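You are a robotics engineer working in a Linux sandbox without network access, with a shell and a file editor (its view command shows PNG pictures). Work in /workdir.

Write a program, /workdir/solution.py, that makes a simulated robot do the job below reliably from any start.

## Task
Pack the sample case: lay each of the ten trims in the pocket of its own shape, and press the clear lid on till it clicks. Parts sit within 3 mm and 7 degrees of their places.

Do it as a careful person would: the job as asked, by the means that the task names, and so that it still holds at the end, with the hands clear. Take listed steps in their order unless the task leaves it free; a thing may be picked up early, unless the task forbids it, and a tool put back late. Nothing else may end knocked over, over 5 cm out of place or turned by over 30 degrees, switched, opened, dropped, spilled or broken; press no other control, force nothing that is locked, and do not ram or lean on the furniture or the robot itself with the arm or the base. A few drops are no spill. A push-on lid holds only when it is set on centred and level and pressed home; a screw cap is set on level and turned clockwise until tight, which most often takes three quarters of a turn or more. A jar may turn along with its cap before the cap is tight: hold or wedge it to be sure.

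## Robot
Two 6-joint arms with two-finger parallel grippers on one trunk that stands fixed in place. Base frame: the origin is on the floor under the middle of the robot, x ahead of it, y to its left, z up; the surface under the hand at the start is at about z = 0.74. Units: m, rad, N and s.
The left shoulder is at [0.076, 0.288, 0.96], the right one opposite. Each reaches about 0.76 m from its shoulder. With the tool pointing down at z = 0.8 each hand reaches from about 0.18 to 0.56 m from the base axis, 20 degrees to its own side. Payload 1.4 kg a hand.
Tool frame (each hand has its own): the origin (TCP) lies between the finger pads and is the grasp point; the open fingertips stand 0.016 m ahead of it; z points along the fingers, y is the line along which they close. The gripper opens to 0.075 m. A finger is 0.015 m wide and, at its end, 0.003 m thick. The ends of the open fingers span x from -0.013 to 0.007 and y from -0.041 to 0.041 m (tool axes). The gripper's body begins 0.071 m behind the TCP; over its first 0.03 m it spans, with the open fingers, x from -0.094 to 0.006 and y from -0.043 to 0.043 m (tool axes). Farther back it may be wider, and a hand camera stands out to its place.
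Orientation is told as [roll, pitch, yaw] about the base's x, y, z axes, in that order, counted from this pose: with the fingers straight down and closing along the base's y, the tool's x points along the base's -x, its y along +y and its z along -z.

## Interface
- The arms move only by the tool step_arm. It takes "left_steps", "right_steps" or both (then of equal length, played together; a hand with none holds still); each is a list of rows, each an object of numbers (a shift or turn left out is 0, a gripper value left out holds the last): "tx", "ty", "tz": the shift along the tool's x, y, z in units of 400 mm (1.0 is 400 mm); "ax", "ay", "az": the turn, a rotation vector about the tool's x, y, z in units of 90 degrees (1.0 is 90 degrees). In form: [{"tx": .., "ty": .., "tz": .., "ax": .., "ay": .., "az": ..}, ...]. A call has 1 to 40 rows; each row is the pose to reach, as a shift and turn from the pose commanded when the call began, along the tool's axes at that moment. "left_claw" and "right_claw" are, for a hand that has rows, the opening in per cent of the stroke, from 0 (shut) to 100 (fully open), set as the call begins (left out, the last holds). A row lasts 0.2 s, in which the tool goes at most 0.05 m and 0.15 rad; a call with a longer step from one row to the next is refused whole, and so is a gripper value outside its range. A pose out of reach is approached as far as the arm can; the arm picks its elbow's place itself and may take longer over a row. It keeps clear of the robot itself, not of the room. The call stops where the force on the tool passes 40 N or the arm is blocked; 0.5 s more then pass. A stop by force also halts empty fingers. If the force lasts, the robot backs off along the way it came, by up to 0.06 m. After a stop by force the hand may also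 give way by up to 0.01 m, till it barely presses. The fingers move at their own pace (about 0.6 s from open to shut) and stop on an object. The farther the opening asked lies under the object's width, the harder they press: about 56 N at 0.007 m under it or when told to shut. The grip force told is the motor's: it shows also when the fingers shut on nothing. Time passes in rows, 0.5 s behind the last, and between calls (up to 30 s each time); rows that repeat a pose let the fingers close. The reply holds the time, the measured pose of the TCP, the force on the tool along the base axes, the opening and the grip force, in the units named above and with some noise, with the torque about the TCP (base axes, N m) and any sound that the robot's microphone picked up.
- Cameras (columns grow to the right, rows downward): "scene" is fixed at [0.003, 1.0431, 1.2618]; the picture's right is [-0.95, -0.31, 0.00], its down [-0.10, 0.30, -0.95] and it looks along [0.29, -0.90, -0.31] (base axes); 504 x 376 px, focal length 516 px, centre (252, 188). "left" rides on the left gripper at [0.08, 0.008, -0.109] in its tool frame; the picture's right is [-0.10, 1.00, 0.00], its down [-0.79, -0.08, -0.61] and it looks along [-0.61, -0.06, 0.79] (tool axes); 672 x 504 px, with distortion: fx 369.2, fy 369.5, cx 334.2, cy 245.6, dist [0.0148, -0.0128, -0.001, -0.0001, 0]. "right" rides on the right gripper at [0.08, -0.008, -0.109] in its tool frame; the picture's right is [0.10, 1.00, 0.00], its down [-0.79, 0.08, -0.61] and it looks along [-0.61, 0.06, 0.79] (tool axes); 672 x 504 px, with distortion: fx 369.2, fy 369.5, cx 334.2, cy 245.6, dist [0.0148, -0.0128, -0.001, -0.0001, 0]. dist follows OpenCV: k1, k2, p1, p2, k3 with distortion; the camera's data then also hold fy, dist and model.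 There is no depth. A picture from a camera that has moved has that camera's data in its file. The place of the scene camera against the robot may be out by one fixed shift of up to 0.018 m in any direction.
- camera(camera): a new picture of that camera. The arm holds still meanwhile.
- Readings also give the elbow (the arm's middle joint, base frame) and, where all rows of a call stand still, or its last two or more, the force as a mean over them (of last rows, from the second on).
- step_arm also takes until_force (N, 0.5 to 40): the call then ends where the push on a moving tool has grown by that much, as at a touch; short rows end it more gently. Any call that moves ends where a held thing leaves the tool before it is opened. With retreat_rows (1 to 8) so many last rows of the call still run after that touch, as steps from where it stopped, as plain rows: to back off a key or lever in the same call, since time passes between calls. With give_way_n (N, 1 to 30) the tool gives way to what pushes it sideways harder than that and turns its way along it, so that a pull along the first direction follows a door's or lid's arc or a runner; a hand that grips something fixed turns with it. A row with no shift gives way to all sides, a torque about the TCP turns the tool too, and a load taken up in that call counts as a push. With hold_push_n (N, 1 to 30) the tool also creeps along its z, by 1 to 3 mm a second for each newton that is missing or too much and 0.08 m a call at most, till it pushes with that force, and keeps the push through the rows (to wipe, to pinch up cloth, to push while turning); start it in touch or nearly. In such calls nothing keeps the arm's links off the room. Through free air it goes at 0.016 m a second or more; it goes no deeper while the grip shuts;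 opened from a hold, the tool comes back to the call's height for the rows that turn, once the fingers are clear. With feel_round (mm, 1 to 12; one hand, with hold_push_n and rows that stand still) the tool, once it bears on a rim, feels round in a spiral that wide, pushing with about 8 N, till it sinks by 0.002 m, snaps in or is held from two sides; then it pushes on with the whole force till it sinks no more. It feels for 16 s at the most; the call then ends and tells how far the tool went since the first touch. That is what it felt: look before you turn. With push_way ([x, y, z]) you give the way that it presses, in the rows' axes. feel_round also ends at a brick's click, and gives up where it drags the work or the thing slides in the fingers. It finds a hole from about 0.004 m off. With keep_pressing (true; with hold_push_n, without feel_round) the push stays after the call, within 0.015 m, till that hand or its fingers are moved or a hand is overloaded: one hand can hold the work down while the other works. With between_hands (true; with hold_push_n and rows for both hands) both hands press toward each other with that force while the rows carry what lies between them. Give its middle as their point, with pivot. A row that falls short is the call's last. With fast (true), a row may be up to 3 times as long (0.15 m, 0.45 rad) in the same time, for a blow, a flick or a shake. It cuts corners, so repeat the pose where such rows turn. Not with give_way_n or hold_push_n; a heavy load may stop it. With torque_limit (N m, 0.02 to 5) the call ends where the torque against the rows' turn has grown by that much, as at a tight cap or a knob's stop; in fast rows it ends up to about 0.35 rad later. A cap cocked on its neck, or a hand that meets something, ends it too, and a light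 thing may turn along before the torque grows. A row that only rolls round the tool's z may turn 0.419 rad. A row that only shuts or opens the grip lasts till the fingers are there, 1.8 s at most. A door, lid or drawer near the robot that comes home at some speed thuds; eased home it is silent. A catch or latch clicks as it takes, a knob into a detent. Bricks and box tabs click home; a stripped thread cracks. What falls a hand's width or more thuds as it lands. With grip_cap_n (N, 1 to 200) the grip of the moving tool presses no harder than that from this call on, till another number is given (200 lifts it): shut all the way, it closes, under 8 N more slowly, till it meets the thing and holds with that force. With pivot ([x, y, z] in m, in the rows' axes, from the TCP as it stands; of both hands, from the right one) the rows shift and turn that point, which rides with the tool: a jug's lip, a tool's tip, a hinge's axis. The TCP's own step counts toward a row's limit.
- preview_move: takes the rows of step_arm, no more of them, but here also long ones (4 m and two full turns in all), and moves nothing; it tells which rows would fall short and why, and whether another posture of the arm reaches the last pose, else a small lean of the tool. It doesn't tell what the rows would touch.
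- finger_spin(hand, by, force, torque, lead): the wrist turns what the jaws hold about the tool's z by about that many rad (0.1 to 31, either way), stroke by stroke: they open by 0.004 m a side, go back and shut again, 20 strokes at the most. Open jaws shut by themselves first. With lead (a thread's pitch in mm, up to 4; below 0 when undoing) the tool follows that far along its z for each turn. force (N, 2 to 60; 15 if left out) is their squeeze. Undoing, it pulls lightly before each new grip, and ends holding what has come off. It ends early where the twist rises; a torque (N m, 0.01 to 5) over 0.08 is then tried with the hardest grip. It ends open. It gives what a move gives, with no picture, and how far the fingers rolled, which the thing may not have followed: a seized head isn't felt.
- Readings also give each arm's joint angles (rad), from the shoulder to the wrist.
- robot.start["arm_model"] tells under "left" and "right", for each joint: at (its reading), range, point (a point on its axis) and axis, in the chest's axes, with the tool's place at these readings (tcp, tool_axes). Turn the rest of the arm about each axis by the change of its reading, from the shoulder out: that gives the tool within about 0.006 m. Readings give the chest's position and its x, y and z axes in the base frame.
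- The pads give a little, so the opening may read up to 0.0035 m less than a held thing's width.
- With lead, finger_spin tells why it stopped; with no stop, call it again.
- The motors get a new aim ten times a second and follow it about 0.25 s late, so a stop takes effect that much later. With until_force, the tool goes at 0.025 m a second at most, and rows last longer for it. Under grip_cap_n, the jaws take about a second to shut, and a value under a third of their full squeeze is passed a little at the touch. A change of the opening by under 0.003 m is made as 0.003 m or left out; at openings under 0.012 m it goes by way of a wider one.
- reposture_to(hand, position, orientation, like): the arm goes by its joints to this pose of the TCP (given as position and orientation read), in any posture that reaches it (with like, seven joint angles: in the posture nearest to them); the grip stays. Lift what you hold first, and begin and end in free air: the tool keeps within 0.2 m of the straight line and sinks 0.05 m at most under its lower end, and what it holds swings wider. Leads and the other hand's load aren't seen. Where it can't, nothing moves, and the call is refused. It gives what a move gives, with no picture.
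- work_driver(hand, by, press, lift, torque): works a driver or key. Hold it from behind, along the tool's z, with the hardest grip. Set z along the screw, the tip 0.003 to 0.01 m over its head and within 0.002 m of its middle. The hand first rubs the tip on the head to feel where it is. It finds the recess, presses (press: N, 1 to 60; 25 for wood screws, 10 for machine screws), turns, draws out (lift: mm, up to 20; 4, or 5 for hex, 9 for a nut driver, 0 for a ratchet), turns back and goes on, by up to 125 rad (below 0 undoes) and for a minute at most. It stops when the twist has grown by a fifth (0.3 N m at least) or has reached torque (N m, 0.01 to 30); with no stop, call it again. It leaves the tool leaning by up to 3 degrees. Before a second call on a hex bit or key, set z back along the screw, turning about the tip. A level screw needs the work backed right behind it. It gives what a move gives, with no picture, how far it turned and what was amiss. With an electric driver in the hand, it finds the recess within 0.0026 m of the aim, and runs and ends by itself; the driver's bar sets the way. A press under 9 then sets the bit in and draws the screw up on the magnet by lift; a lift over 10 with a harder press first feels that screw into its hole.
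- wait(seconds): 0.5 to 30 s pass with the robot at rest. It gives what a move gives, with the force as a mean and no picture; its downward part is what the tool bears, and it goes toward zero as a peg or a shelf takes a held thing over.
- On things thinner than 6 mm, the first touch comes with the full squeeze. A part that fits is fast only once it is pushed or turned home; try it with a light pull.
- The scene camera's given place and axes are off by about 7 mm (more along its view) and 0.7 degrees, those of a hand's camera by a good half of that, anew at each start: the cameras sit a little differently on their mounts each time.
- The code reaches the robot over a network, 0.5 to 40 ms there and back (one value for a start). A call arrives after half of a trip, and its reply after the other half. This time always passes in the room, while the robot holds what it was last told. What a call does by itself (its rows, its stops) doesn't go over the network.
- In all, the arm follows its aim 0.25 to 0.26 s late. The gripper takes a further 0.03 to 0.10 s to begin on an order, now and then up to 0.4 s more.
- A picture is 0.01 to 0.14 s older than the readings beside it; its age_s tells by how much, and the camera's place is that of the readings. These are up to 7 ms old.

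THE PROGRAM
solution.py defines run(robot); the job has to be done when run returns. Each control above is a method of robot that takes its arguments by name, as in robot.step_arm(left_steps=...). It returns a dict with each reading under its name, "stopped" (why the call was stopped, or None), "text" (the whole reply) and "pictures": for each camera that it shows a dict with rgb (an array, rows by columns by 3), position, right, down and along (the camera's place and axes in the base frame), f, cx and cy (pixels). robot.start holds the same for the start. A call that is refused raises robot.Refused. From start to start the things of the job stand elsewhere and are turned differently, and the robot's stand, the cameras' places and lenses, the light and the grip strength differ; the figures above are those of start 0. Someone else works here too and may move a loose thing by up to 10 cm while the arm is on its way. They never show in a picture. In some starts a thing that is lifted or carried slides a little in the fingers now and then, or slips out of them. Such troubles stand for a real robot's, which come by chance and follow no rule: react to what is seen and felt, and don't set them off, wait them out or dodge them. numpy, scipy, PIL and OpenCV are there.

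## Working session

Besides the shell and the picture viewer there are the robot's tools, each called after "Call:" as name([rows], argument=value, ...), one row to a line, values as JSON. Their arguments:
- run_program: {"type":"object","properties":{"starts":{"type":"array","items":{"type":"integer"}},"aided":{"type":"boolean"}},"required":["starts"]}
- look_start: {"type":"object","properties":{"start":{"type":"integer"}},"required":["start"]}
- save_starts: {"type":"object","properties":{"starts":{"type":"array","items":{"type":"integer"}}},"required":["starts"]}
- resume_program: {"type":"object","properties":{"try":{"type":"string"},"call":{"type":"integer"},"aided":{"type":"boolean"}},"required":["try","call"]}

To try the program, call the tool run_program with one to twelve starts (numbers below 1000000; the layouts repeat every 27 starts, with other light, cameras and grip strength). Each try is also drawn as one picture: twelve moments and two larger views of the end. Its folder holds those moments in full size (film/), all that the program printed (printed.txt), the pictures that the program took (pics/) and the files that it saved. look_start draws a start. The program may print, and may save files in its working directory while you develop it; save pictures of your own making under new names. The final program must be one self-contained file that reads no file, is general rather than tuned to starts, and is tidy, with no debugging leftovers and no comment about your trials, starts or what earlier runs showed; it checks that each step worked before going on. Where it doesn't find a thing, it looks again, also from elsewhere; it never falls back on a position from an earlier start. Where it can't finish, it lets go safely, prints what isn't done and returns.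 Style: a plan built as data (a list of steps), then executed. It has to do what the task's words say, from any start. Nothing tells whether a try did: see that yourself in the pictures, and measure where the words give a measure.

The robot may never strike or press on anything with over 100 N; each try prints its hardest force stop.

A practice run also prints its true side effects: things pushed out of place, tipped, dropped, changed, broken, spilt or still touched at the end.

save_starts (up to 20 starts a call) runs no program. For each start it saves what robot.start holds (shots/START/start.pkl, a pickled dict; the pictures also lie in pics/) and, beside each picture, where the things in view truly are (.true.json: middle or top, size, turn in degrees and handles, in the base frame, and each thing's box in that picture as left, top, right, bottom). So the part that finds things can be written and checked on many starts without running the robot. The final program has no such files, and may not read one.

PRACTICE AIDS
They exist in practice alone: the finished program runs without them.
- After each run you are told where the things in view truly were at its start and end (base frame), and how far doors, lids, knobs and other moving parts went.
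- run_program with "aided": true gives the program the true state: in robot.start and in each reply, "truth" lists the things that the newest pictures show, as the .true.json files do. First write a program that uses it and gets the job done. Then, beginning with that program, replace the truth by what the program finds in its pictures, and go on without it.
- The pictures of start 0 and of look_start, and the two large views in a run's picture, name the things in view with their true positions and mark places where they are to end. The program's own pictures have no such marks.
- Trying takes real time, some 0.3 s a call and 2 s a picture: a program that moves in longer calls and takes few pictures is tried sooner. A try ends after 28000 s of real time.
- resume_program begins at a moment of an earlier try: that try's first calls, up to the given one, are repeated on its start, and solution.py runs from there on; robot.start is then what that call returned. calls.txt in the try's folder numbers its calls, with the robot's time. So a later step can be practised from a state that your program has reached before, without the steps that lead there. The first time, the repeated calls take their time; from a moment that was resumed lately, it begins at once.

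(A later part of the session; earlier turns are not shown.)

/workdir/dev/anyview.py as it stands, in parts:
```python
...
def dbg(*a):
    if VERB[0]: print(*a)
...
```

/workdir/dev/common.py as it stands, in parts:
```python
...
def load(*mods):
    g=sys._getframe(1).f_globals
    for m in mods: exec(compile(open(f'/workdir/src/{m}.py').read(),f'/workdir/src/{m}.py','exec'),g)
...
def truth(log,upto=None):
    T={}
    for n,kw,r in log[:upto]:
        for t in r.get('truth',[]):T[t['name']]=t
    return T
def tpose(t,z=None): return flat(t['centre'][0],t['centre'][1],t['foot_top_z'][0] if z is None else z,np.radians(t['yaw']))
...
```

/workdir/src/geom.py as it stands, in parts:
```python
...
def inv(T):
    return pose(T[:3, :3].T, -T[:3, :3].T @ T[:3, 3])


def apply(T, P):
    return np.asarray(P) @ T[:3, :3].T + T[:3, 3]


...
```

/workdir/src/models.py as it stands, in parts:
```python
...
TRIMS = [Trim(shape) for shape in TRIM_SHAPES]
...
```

Call:
run_program(starts=[318,297,299,303,309,315], aided=true)

```text
start 318: the program ran to its end; ended at 1708 s after 1217 calls; force stops 0; side effects: none; picture: runs/042_start318/film.png
truly, at the start (base frame, m): sample case middle [0.273, 0.029, 0.75], turned -88.0 degrees; strap buckle middle [0.395, 0.145, 0.746], turned -167.0 degrees; round ring middle [0.327, -0.184, 0.745], turned 69.0 degrees; wedge cord lock middle [0.571, -0.247, 0.746], turned 16.0 degrees; strap slider middle [0.559, 0.232, 0.745], turned 118.0 degrees; triangle ring middle [0.395, 0.06, 0.745], turned -49.0 degrees; oval cord lock middle [0.419, 0.294, 0.746], turned 73.0 degrees; strap hook middle [0.493, -0.208, 0.745], turned -137.0 degrees; half-round ring middle [0.408, 0.235, 0.745], turned -61.0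 degrees; ladder lock middle [0.402, -0.133, 0.745], turned -102.0 degrees; bell cord end middle [0.347, 0.226, 0.747], turned 1.0 degrees; sample case lid middle [0.601, -0.015, 0.764], turned 32.0 degrees; drum hood middle [0.235, -0.287, 0.75], turned -90.0 degrees; baffle ring middle [0.33, -0.31, 0.749], turned -90.0 degrees; separator drum middle [0.421, -0.308, 0.776], turned -140.0 degrees; blue toggle button middle [0.274, 0.351, 0.759], turned -90.0 degrees
truly, at the end (base frame, m): sample case middle [0.273, 0.029, 0.75], turned -88.0 degrees; strap buckle middle [0.361, 0.132, 0.753], turned -84.0 degrees; round ring middle [0.302, 0.08, 0.761], turned -32.0 degrees; wedge cord lock middle [0.304, 0.029, 0.762], turned -89.0 degrees; strap slider middle [0.305, -0.021, 0.761], turned 91.0 degrees; triangle ring middle [0.308, -0.07, 0.761], turned -88.0 degrees; oval cord lock middle [0.238, 0.128, 0.762], turned 92.0 degrees; strap hook middle [0.238, 0.078, 0.761], turned -88.0 degrees; half-round ring middle [0.241, 0.028, 0.761], turned -88.0 degrees; ladder lock middle [0.244, -0.023, 0.761], turned -87.0 degrees; bell cord end middle [0.245, -0.072, 0.763], turned -88.0 degrees; sample case lid middle [0.601, -0.015, 0.764], turned 32.0 degrees; separator base middle [0.345, -0.505, 0.779], turned -90.0 degrees; small thumb nut middle [0.208, -0.515, 0.747], turned -90.0 degrees; yellow toggle button middle [0.274, 0.399, 0.759], turned -90.0 degrees; green toggle button middle [0.226, 0.399, 0.759], turned -90.0 degrees
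lay the round ring in its pocket: the held thing left the tool (test)
lay the bell cord end in its pocket: the held thing left the tool (test)
lay the half-round ring in its pocket: the held thing left the tool (test)
lay the oval cord lock in its pocket: the held thing left the tool (test)
lay the strap buckle in its pocket: the held thing left the tool (test)
lay the strap buckle in its pocket: the strap buckle was not found
lay the ladder lock in its pocket: the held thing left the tool (test)
lay the triangle ring in its pocket: the held thing left the tool (test)
lay the strap hook in its pocket: the held thing left the tool (test)
lay the strap hook in its pocket: the strap hook was not gripped
lay the strap slider in its pocket: the held thing left the tool (test)
lay the wedge cord lock in its pocket: the held thing left the tool (test)
press the lid on: not every trim is in its pocket
lay the strap buckle in its pocket: the strap buckle was not found
press the lid on: not every trim is in its pocket
lay the strap buckle in its pocket: the strap buckle was not found
press the lid on: not every trim is in its pocket
lay the strap buckle in its pocket: the strap buckle was not found
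press the lid on: not every trim is in its pocket
not done: strap buckle, lid

start 297: the program ran to its end; ended at 2139 s after 1532 calls; force stops 0; side effects: none; picture: runs/042_start297/film.png
truly, at the start (base frame, m): sample case middle [0.33, -0.01, 0.75], turned -90.0 degrees; strap buckle middle [0.515, 0.177, 0.746], turned 119.0 degrees; round ring middle [0.385, -0.207, 0.745], turned 162.0 degrees; wedge cord lock middle [0.29, -0.184, 0.746], turned 99.0 degrees; strap slider middle [0.602, 0.2, 0.745], turned -86.0 degrees; triangle ring middle [0.314, -0.24, 0.745], turned -133.0 degrees; oval cord lock middle [0.587, 0.124, 0.746], turned 111.0 degrees; strap hook middle [0.495, -0.252, 0.745], turned 153.0 degrees; half-round ring middle [0.634, -0.012, 0.745], turned -41.0 degrees; ladder lock middle [0.616, -0.229, 0.745], turned -61.0 degrees; bell cord end middle [0.219, 0.065, 0.747], turned -86.0 degrees; sample case lid middle [0.484, -0.016, 0.764], turned -90.0 degrees; drum hood middle [0.285, -0.337, 0.75], turned -90.0 degrees; baffle ring middle [0.38, -0.36, 0.749], turned -90.0 degrees; blue toggle button middle [0.324, 0.301, 0.759], turned -90.0 degrees; separator drum middle [0.471, -0.358, 0.776], turned -140.0 degrees
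truly, at the end (base frame, m): sample case middle [0.33, -0.01, 0.75], turned -90.0 degrees; strap buckle middle [0.404, 0.144, 0.752], turned -81.0 degrees; round ring middle [0.36, 0.04, 0.761], turned 63.0 degrees; wedge cord lock middle [0.361, -0.011, 0.762], turned -90.0 degrees; strap slider middle [0.413, -0.003, 0.752], turned -90.0 degrees; triangle ring middle [0.362, -0.111, 0.761], turned -90.0 degrees; oval cord lock middle [0.298, 0.09, 0.762], turned -91.0 degrees; strap hook middle [0.298, 0.041, 0.761], turned -90.0 degrees; half-round ring middle [0.299, -0.009, 0.761], turned -89.0 degrees; ladder lock middle [0.298, -0.06, 0.761], turned -90.0 degrees; bell cord end middle [0.299, -0.109, 0.763], turned -89.0 degrees; sample case lid middle [0.484, -0.016, 0.764], turned -90.0 degrees; rotor middle [0.258, -0.501, 0.747], turned -70.0 degrees; small thumb nut middle [0.258, -0.565, 0.747], turned -90.0 degrees; floor disc middle [0.252, -0.423, 0.745], turned -90.0 degrees; separator base middle [0.395, -0.555, 0.779], turned -90.0 degrees
lay the wedge cord lock in its pocket: the held thing left the tool (test)
lay the triangle ring in its pocket: the held thing left the tool (test)
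lay the bell cord end in its pocket: the held thing left the tool (test)
lay the round ring in its pocket: the held thing left the tool (test)
lay the strap hook in its pocket: the held thing left the tool (test)
lay the strap buckle in its pocket: the held thing left the tool (test)
lay the strap buckle in its pocket: the strap buckle was not found
lay the strap slider in its pocket: the held thing left the tool (test)
lay the strap slider in its pocket: the strap slider was not found
lay the oval cord lock in its pocket: the held thing left the tool (test)
lay the ladder lock in its pocket: the held thing left the tool (test)
lay the half-round ring in its pocket: the held thing left the tool (test)
press the lid on: not every trim is in its pocket
lay the strap buckle in its pocket: the strap buckle was not found
lay the strap slider in its pocket: the strap slider was not found
press the lid on: not every trim is in its pocket
lay the strap buckle in its pocket: the strap buckle was not found
lay the strap slider in its pocket: the strap slider was not found
press the lid on: not every trim is in its pocket
lay the strap buckle in its pocket: the strap buckle was not found
lay the strap slider in its pocket: the strap slider was not found
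press the lid on: not every trim is in its pocket
not done: strap buckle, strap slider, lid

start 299: the program ran to its end; ended at 1760 s after 1280 calls; force stops 0; side effects: none; picture: runs/042_start299/film.png
truly, at the start (base frame, m): sample case middle [0.38, 0.14, 0.75], turned -90.0 degrees; strap buckle middle [0.256, 0.159, 0.746], turned -26.0 degrees; round ring middle [0.38, -0.052, 0.745], turned -114.0 degrees; wedge cord lock middle [0.316, -0.08, 0.746], turned -179.0 degrees; strap slider middle [0.508, 0.375, 0.745], turned -8.0 degrees; triangle ring middle [0.256, 0.003, 0.745], turned -60.0 degrees; oval cord lock middle [0.384, 0.352, 0.746], turned 124.0 degrees; strap hook middle [0.664, -0.07, 0.745], turned -113.0 degrees; half-round ring middle [0.452, 0.452, 0.745], turned 115.0 degrees; ladder lock middle [0.601, -0.026, 0.745], turned -172.0 degrees; bell cord end middle [0.624, 0.345, 0.747], turned 107.0 degrees; sample case lid middle [0.557, 0.178, 0.764], turned -84.0 degrees; drum hood middle [0.335, -0.187, 0.75], turned -90.0 degrees; baffle ring middle [0.43, -0.21, 0.749], turned -90.0 degrees; floor disc middle [0.302, -0.273, 0.745], turned -90.0 degrees; red toggle button middle [0.326, 0.451, 0.759], turned -90.0 degrees
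truly, at the end (base frame, m): sample case middle [0.38, 0.14, 0.75], turned -90.0 degrees; strap buckle middle [0.412, 0.24, 0.762], turned -90.0 degrees; round ring middle [0.411, 0.189, 0.761], turned 19.0 degrees; wedge cord lock middle [0.411, 0.139, 0.762], turned -91.0 degrees; strap slider middle [0.399, 0.11, 0.766], turned 92.0 degrees; triangle ring middle [0.414, 0.04, 0.761], turned -89.0 degrees; oval cord lock middle [0.349, 0.24, 0.762], turned -90.0 degrees; strap hook middle [0.347, 0.19, 0.761], turned -89.0 degrees; half-round ring middle [0.347, 0.141, 0.761], turned -90.0 degrees; ladder lock middle [0.348, 0.09, 0.761], turned -91.0 degrees; bell cord end middle [0.349, 0.04, 0.763], turned -90.0 degrees; sample case lid middle [0.557, 0.178, 0.764], turned -84.0 degrees; green toggle button middle [0.326, 0.499, 0.759], turned -90.0 degrees; red toggle button middle [0.326, 0.451, 0.759], turned -90.0 degrees; yellow toggle button middle [0.374, 0.499, 0.759], turned -90.0 degrees; blue toggle button middle [0.374, 0.451, 0.759], turned -90.0 degrees
lay the strap buckle in its pocket: the held thing left the tool (test)
lay the oval cord lock in its pocket: the held thing left the tool (test)
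lay the wedge cord lock in its pocket: the held thing left the tool (test)
lay the wedge cord lock in its pocket: stopped in row 11 (left hand): the held thing left the tool; the commanded pose is now the measured one
lay the triangle ring in its pocket: the held thing left the tool (test)
lay the round ring in its pocket: the held thing left the tool (test)
lay the half-round ring in its pocket: the hand does not get down to the half-round ring
lay the half-round ring in its pocket: the held thing left the tool (test)
lay the strap slider in its pocket: the held thing left the tool (test)
lay the strap slider in its pocket: the strap slider was not found
lay the bell cord end in its pocket: stopped in row 17 (left hand): the held thing left the tool; the commanded pose is now the measured one
lay the bell cord end in its pocket: the held thing left the tool (test)
lay the ladder lock in its pocket: the held thing left the tool (test)
lay the strap hook in its pocket: the strap hook is hidden
lay the strap hook in its pocket: the held thing left the tool (test)
press the lid on: not every trim is in its pocket
lay the strap slider in its pocket: the strap slider was not found
press the lid on: not every trim is in its pocket
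lay the strap slider in its pocket: the strap slider was not found
press the lid on: not every trim is in its pocket
lay the strap slider in its pocket: the strap slider was not found
press the lid on: not every trim is in its pocket
not done: strap slider, lid

start 303: the program ran to its end; ended at 1525 s after 1058 calls; force stops 0; side effects: none; picture: runs/042_start303/film.png
truly, at the start (base frame, m): sample case middle [0.256, 0.121, 0.75], turned 91.0 degrees; strap buckle middle [0.459, 0.314, 0.746], turned 2.0 degrees; round ring middle [0.337, -0.059, 0.745], turned -79.0 degrees; wedge cord lock middle [0.502, -0.169, 0.746], turned 24.0 degrees; strap slider middle [0.342, 0.294, 0.745], turned -117.0 degrees; triangle ring middle [0.267, -0.073, 0.745], turned -77.0 degrees; oval cord lock middle [0.395, 0.285, 0.746], turned -168.0 degrees; strap hook middle [0.47, -0.077, 0.745], turned 44.0 degrees; half-round ring middle [0.618, -0.006, 0.745], turned -31.0 degrees; ladder lock middle [0.621, -0.112, 0.745], turned -149.0 degrees; bell cord end middle [0.386, 0.2, 0.747], turned -18.0 degrees; sample case lid middle [0.494, 0.114, 0.764], turned -90.0 degrees; drum hood middle [0.285, -0.237, 0.75], turned -90.0 degrees; baffle ring middle [0.38, -0.26, 0.749], turned -90.0 degrees; separator drum middle [0.471, -0.258, 0.776], turned -140.0 degrees; blue toggle button middle [0.324, 0.401, 0.759], turned -90.0 degrees
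truly, at the end (base frame, m): sample case middle [0.256, 0.121, 0.75], turned 91.0 degrees; strap buckle middle [0.226, 0.019, 0.762], turned 90.0 degrees; round ring middle [0.226, 0.07, 0.761], turned -128.0 degrees; wedge cord lock middle [0.224, 0.121, 0.762], turned 91.0 degrees; strap slider middle [0.223, 0.172, 0.761], turned -91.0 degrees; triangle ring middle [0.223, 0.22, 0.761], turned 91.0 degrees; oval cord lock middle [0.288, 0.02, 0.762], turned 91.0 degrees; strap hook middle [0.287, 0.071, 0.761], turned 91.0 degrees; half-round ring middle [0.286, 0.121, 0.761], turned 91.0 degrees; ladder lock middle [0.285, 0.171, 0.761], turned 91.0 degrees; bell cord end middle [0.285, 0.222, 0.763], turned 92.0 degrees; sample case lid middle [0.256, 0.121, 0.776], turned -89.0 degrees; red toggle button middle [0.276, 0.401, 0.759], turned -90.0 degrees; blue toggle button middle [0.324, 0.401, 0.759], turned -90.0 degrees; small thumb nut middle [0.258, -0.465, 0.747], turned -90.0 degrees; button holder middle [0.3, 0.425, 0.745], turned -90.0 degrees
lay the strap slider in its pocket: the held thing left the tool (test)
lay the strap slider in its pocket: the hand does not get down to the strap slider
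lay the strap slider in its pocket: the hand does not get down to the strap slider
lay the triangle ring in its pocket: the held thing left the tool (test)
lay the triangle ring in its pocket: stopped in row 13 (left hand): the held thing left the tool; the commanded pose is now the measured one
lay the oval cord lock in its pocket: the held thing left the tool (test)
lay the bell cord end in its pocket: the held thing left the tool (test)
lay the round ring in its pocket: the held thing left the tool (test)
lay the strap buckle in its pocket: the held thing left the tool (test)
lay the wedge cord lock in its pocket: the held thing left the tool (test)
lay the strap hook in its pocket: the held thing left the tool (test)
lay the ladder lock in its pocket: the held thing left the tool (test)
lay the half-round ring in its pocket: the held thing left the tool (test)
the case is packed and closed

start 309: the program ran to its end; ended at 2219 s after 1569 calls; force stops 0; side effects: trim twin is still touched; picture: runs/042_start309/film.png
truly, at the start (base frame, m): sample case middle [0.33, 0.09, 0.75], turned -90.0 degrees; strap buckle middle [0.352, 0.283, 0.746], turned 134.0 degrees; round ring middle [0.443, -0.146, 0.745], turned -153.0 degrees; wedge cord lock middle [0.205, 0.028, 0.746], turned -57.0 degrees; strap slider middle [0.435, -0.04, 0.745], turned 7.0 degrees; triangle ring middle [0.347, -0.085, 0.745], turned 79.0 degrees; oval cord lock middle [0.217, 0.092, 0.746], turned 31.0 degrees; strap hook middle [0.536, -0.007, 0.745], turned 171.0 degrees; half-round ring middle [0.454, 0.248, 0.745], turned -22.0 degrees; ladder lock middle [0.672, -0.044, 0.745], turned -19.0 degrees; bell cord end middle [0.442, 0.412, 0.747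], turned 71.0 degrees; sample case lid middle [0.556, 0.132, 0.764], turned -5.0 degrees; drum hood middle [0.285, -0.237, 0.75], turned -90.0 degrees; baffle ring middle [0.38, -0.26, 0.749], turned -90.0 degrees; separator drum middle [0.471, -0.258, 0.776], turned -140.0 degrees; red toggle button middle [0.276, 0.401, 0.759], turned -90.0 degrees
truly, at the end (base frame, m): sample case middle [0.33, 0.09, 0.75], turned -90.0 degrees; strap buckle middle [0.349, 0.24, 0.753], turned 78.0 degrees; round ring middle [0.361, 0.142, 0.761], turned -145.0 degrees; wedge cord lock middle [0.361, 0.09, 0.762], turned -90.0 degrees; strap slider middle [0.36, 0.039, 0.761], turned 90.0 degrees; triangle ring middle [0.363, -0.01, 0.761], turned -91.0 degrees; strap hook middle [0.3, 0.141, 0.761], turned -90.0 degrees; half-round ring middle [0.298, 0.091, 0.761], turned -90.0 degrees; ladder lock middle [0.299, 0.041, 0.761], turned -90.0 degrees; bell cord end middle [0.298, -0.01, 0.763], turned -91.0 degrees; sample case lid middle [0.556, 0.132, 0.764], turned -5.0 degrees; green toggle button middle [0.276, 0.449, 0.759], turned -90.0 degrees; yellow toggle button middle [0.324, 0.449, 0.759], turned -90.0 degrees; toggle spring middle [0.28, 0.536, 0.753], turned -90.0 degrees; red toggle button middle [0.276, 0.401, 0.759], turned -90.0 degrees; small thumb nut middle [0.258, -0.465, 0.747], turned -90.0 degrees
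lay the oval cord lock in its pocket: the held thing left the tool (test)
lay the oval cord lock in its pocket: the oval cord lock was not found
lay the strap buckle in its pocket: the held thing left the tool (test)
lay the strap buckle in its pocket: the strap buckle was not found
lay the wedge cord lock in its pocket: the held thing left the tool (test)
lay the triangle ring in its pocket: the held thing left the tool (test)
lay the half-round ring in its pocket: the held thing left the tool (test)
lay the bell cord end in its pocket: the held thing left the tool (test)
lay the round ring in its pocket: the held thing left the tool (test)
lay the strap slider in its pocket: the held thing left the tool (test)
lay the strap slider in its pocket: the hand does not get down to the strap slider
lay the strap hook in its pocket: the held thing left the tool (test)
lay the ladder lock in its pocket: the held thing left the tool (test)
press the lid on: not every trim is in its pocket
lay the strap buckle in its pocket: the strap buckle was not found
lay the oval cord lock in its pocket: the oval cord lock was not found
press the lid on: not every trim is in its pocket
lay the strap buckle in its pocket: the strap buckle was not found
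lay the oval cord lock in its pocket: the oval cord lock was not found
press the lid on: not every trim is in its pocket
lay the strap buckle in its pocket: the strap buckle was not found
lay the oval cord lock in its pocket: the oval cord lock was not found
press the lid on: not every trim is in its pocket
not done: strap buckle, oval cord lock, lid

start 315: the program ran to its end; ended at 2133 s after 1575 calls; force stops 0; side effects: none; picture: runs/042_start315/film.png
truly, at the start (base frame, m): sample case middle [0.33, -0.06, 0.75], turned -90.0 degrees; strap buckle middle [0.495, 0.156, 0.746], turned 150.0 degrees; round ring middle [0.355, -0.318, 0.745], turned -77.0 degrees; wedge cord lock middle [0.227, -0.235, 0.746], turned 71.0 degrees; strap slider middle [0.536, 0.27, 0.745], turned 113.0 degrees; triangle ring middle [0.242, -0.289, 0.745], turned 85.0 degrees; oval cord lock middle [0.437, 0.108, 0.746], turned 102.0 degrees; strap hook middle [0.451, -0.243, 0.745], turned 160.0 degrees; half-round ring middle [0.211, 0.002, 0.745], turned 26.0 degrees; ladder lock middle [0.54, -0.252, 0.745], turned 7.0 degrees; bell cord end middle [0.25, 0.111, 0.747], turned 89.0 degrees; sample case lid middle [0.607, -0.035, 0.764], turned 49.0 degrees; drum hood middle [0.285, -0.387, 0.75], turned -90.0 degrees; baffle ring middle [0.38, -0.41, 0.749], turned -90.0 degrees; separator drum middle [0.471, -0.408, 0.776], turned -140.0 degrees; red toggle button middle [0.276, 0.251, 0.759], turned -90.0 degrees
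truly, at the end (base frame, m): sample case middle [0.33, -0.06, 0.75], turned -90.0 degrees; strap buckle middle [0.36, 0.04, 0.762], turned -90.0 degrees; round ring middle [0.362, -0.01, 0.761], turned -68.0 degrees; wedge cord lock middle [0.36, -0.06, 0.762], turned -90.0 degrees; strap slider middle [0.368, -0.128, 0.766], turned 90.0 degrees; triangle ring middle [0.364, -0.16, 0.761], turned -90.0 degrees; oval cord lock middle [0.298, 0.041, 0.762], turned 90.0 degrees; strap hook middle [0.297, -0.011, 0.761], turned -90.0 degrees; half-round ring middle [0.228, -0.041, 0.754], turned -86.0 degrees; ladder lock middle [0.299, -0.11, 0.761], turned -90.0 degrees; bell cord end middle [0.298, -0.16, 0.763], turned -90.0 degrees; sample case lid middle [0.607, -0.035, 0.764], turned 49.0 degrees; spring holder middle [0.28, 0.44, 0.744], turned -90.0 degrees; floor disc middle [0.252, -0.473, 0.745], turned -90.0 degrees; rotor middle [0.258, -0.551, 0.747], turned -70.0 degrees; drum hood middle [0.285, -0.387, 0.75], turned -90.0 degrees
lay the wedge cord lock in its pocket: the held thing left the tool (test)
lay the triangle ring in its pocket: the held thing left the tool (test)
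lay the bell cord end in its pocket: the held thing left the tool (test)
lay the round ring in its pocket: the held thing left the tool (test)
lay the half-round ring in its pocket: the held thing left the tool (test)
lay the half-round ring in its pocket: the half-round ring was not found
lay the strap hook in its pocket: the held thing left the tool (test)
lay the oval cord lock in its pocket: the held thing left the tool (test)
lay the strap buckle in its pocket: stopped in row 5 (left hand): the held thing left the tool; the commanded pose is now the measured one
lay the strap buckle in its pocket: the held thing left the tool (test)
lay the strap slider in its pocket: the held thing left the tool (test)
lay the strap slider in its pocket: the strap slider was not found
lay the ladder lock in its pocket: the held thing left the tool (test)
press the lid on: not every trim is in its pocket
lay the strap slider in its pocket: the strap slider was not found
lay the half-round ring in its pocket: the half-round ring was not found
press the lid on: not every trim is in its pocket
lay the strap slider in its pocket: the strap slider was not found
lay the half-round ring in its pocket: the half-round ring was not found
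press the lid on: not every trim is in its pocket
lay the strap slider in its pocket: the strap slider was not found
lay the half-round ring in its pocket: the half-round ring was not found
press the lid on: not every trim is in its pocket
not done: strap slider, half-round ring, lid
```

```bash
cd /workdir && export PYTHONPATH=$PYTHONPATH:dev; cat > dev/dropped.py <<'E'
from anyview import *
for run in sys.argv[1:]:
    log,notes=pickle.load(open(f'runs/{run}/log.pkl','rb'));lines=open(f'runs/{run}/dbg.txt').read().split('\n')
    for i,l in enumerate(lines):
        if ' DROP ' in l:
            c=int(l.split()[1][1:]);name=[p.name for p in TRIMS if p.name in l][0];t=None
            for k in range(c+2,len(log)):
                t=[t for t in log[k][2].get('truth',[]) if t['name']==name]
                if t: break
            t=t[0] if t else None;nxt=[m for m in lines[i:] if ('MOVE '+name in m or 'FAILED' in m and 'not found' in m and name in m or 'seated '+name in m and 'True' in m)][:1]
            C=tpose(truth(log,k)['sample case'])
            if t and (t.get('tilt',0)>8 or 'FAILED' in nxt[0]): print(run[4:],l.split()[2],name,apply(inv(C),t['centre']),{k:v for k,v in t.items() if k in('tilt','foot_top_z','size')},nxt[0][:75])
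            if not t: print(run,name,'unseen')
E
python dev/dropped.py $(cd runs; ls -d 042_*); python - <<'E'
import pickle
log,notes=pickle.load(open('/workdir/runs/042_start297/log.pkl','rb'))
print([t for t in log[-1][2].get('truth',[]) or [x for n,k,r in log[-30:] for x in r.get('truth',[])] if t['name']=='strap slider'][-1:])
E
```

```text
start297 p90 strap buckle [-0.154  0.074  0.012] {'size': [0.034, 0.048, 0.012], 'tilt': 20, 'foot_top_z': [0.739, 0.764]} 763s c542 p112 FAILED lay the strap buckle in its pocket the strap buckle w
start297 p114 strap slider [-0.007  0.083  0.012] {'size': [0.033, 0.024, 0.01], 'tilt': 90, 'foot_top_z': [0.74, 0.764]} 930s c664 p136 FAILED lay the strap slider in its pocket the strap slider w
start297 p156 ladder lock [ 0.052 -0.032  0.024] {'size': [0.033, 0.04, 0.01], 'tilt': 9, 'foot_top_z': [0.756, 0.771]} 1116s c799 p159 MOVE ladder lock right 0 90 firm direct 0.3017
start299 p108 strap slider [0.031 0.019 0.026] {'size': [0.033, 0.024, 0.01], 'tilt': 0, 'foot_top_z': [0.761, 0.771]} 855s c635 p130 FAILED lay the strap slider in its pocket the strap slider w
start299 p148 ladder lock [ 0.079 -0.013  0.031] {'size': [0.033, 0.04, 0.01], 'tilt': 15, 'foot_top_z': [0.76, 0.781]} 1104s c799 p160 MOVE ladder lock left 0 0 firm direct 0.0208
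start303 p28 strap slider [ 0.167 -0.046  0.005] {'size': [0.033, 0.024, 0.01], 'tilt': 180, 'foot_top_z': [0.74, 0.75]} 166s c117 p30 MOVE strap slider left -24 98 loose relay 6.1418
start309 p28 oval cord lock [-0.081 -0.185 -0.119] {'size': [0.032, 0.019, 0.013], 'tilt': 128, 'foot_top_z': [0.607, 0.634]} 274s c200 p50 FAILED lay the oval cord lock in its pocket the oval cord loc
start309 p52 strap buckle [-0.151  0.019  0.013] {'size': [0.034, 0.048, 0.012], 'tilt': 160, 'foot_top_z': [0.739, 0.766]} 432s c314 p74 FAILED lay the strap buckle in its pocket the strap buckle wa
start309 p171 ladder lock [0.071 0.01  0.03 ] {'size': [0.033, 0.04, 0.01], 'tilt': 11, 'foot_top_z': [0.761, 0.778]} 1345s c926 p181 MOVE ladder lock left 0 0 firm direct 0.0038
start315 p48 triangle ring [0.143 0.032 0.014] {'size': [0.034, 0.031, 0.01], 'tilt': 25, 'foot_top_z': [0.74, 0.768]} 324s c230 p52 MOVE triangle ring right 0 90 firm direct 0.1947
start315 p78 round ring [-0.05   0.032  0.021] {'size': [0.034, 0.034, 0.01], 'tilt': 0, 'foot_top_z': [0.756, 0.766]} 678s c478 p100 FAILED lay the half-round ring in its pocket the half-round 
start315 p151 strap slider [0.068 0.038 0.026] {'size': [0.033, 0.024, 0.01], 'tilt': 0, 'foot_top_z': [0.761, 0.771]} 1238s c891 p175 FAILED lay the strap slider in its pocket the strap slider 
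start318 p72 strap buckle [-0.1    0.092  0.013] {'size': [0.034, 0.048, 0.012], 'tilt': 16, 'foot_top_z': [0.74, 0.766]} 604s c438 p94 FAILED lay the strap buckle in its pocket the strap buckle wa
start318 p123 strap hook [0.024 0.004 0.028] {'size': [0.032, 0.047, 0.01], 'tilt': 10, 'foot_top_z': [0.76, 0.777]} 836s c613 p126 MOVE strap hook right -12 0 firm direct 0.4964
[{'name': 'strap slider', 'centre': [0.413, -0.003, 0.752], 'size': [0.033, 0.024, 0.01], 'yaw': -90.0, 'tilt': 90, 'foot_top_z': [0.74, 0.764]}]
```

```bash
cd /workdir && ls && wc -l src/*.py && cat dev/build.sh
```

```text
__pycache__
dev
out
pics
runs
shots
solution.py
src
src_017
src_020
src_031
src_033
src_034
src_037
src_038
src_039
start0
   182 src/arm.py
   137 src/bench.py
    69 src/calib.py
    49 src/exp_base.py
   176 src/find.py
   162 src/geom.py
   669 src/job.py
   245 src/models.py
   120 src/motion.py
   294 src/plan.py
    84 src/shapes.py
   173 src/view.py
  2360 total
#!/bin/sh
cd /workdir/src
cat geom.py shapes.py view.py models.py find.py arm.py calib.py bench.py plan.py motion.py job.py "$@" ../dev/rec.py > ../solution.py
python -m py_compile ../solution.py && echo built
```

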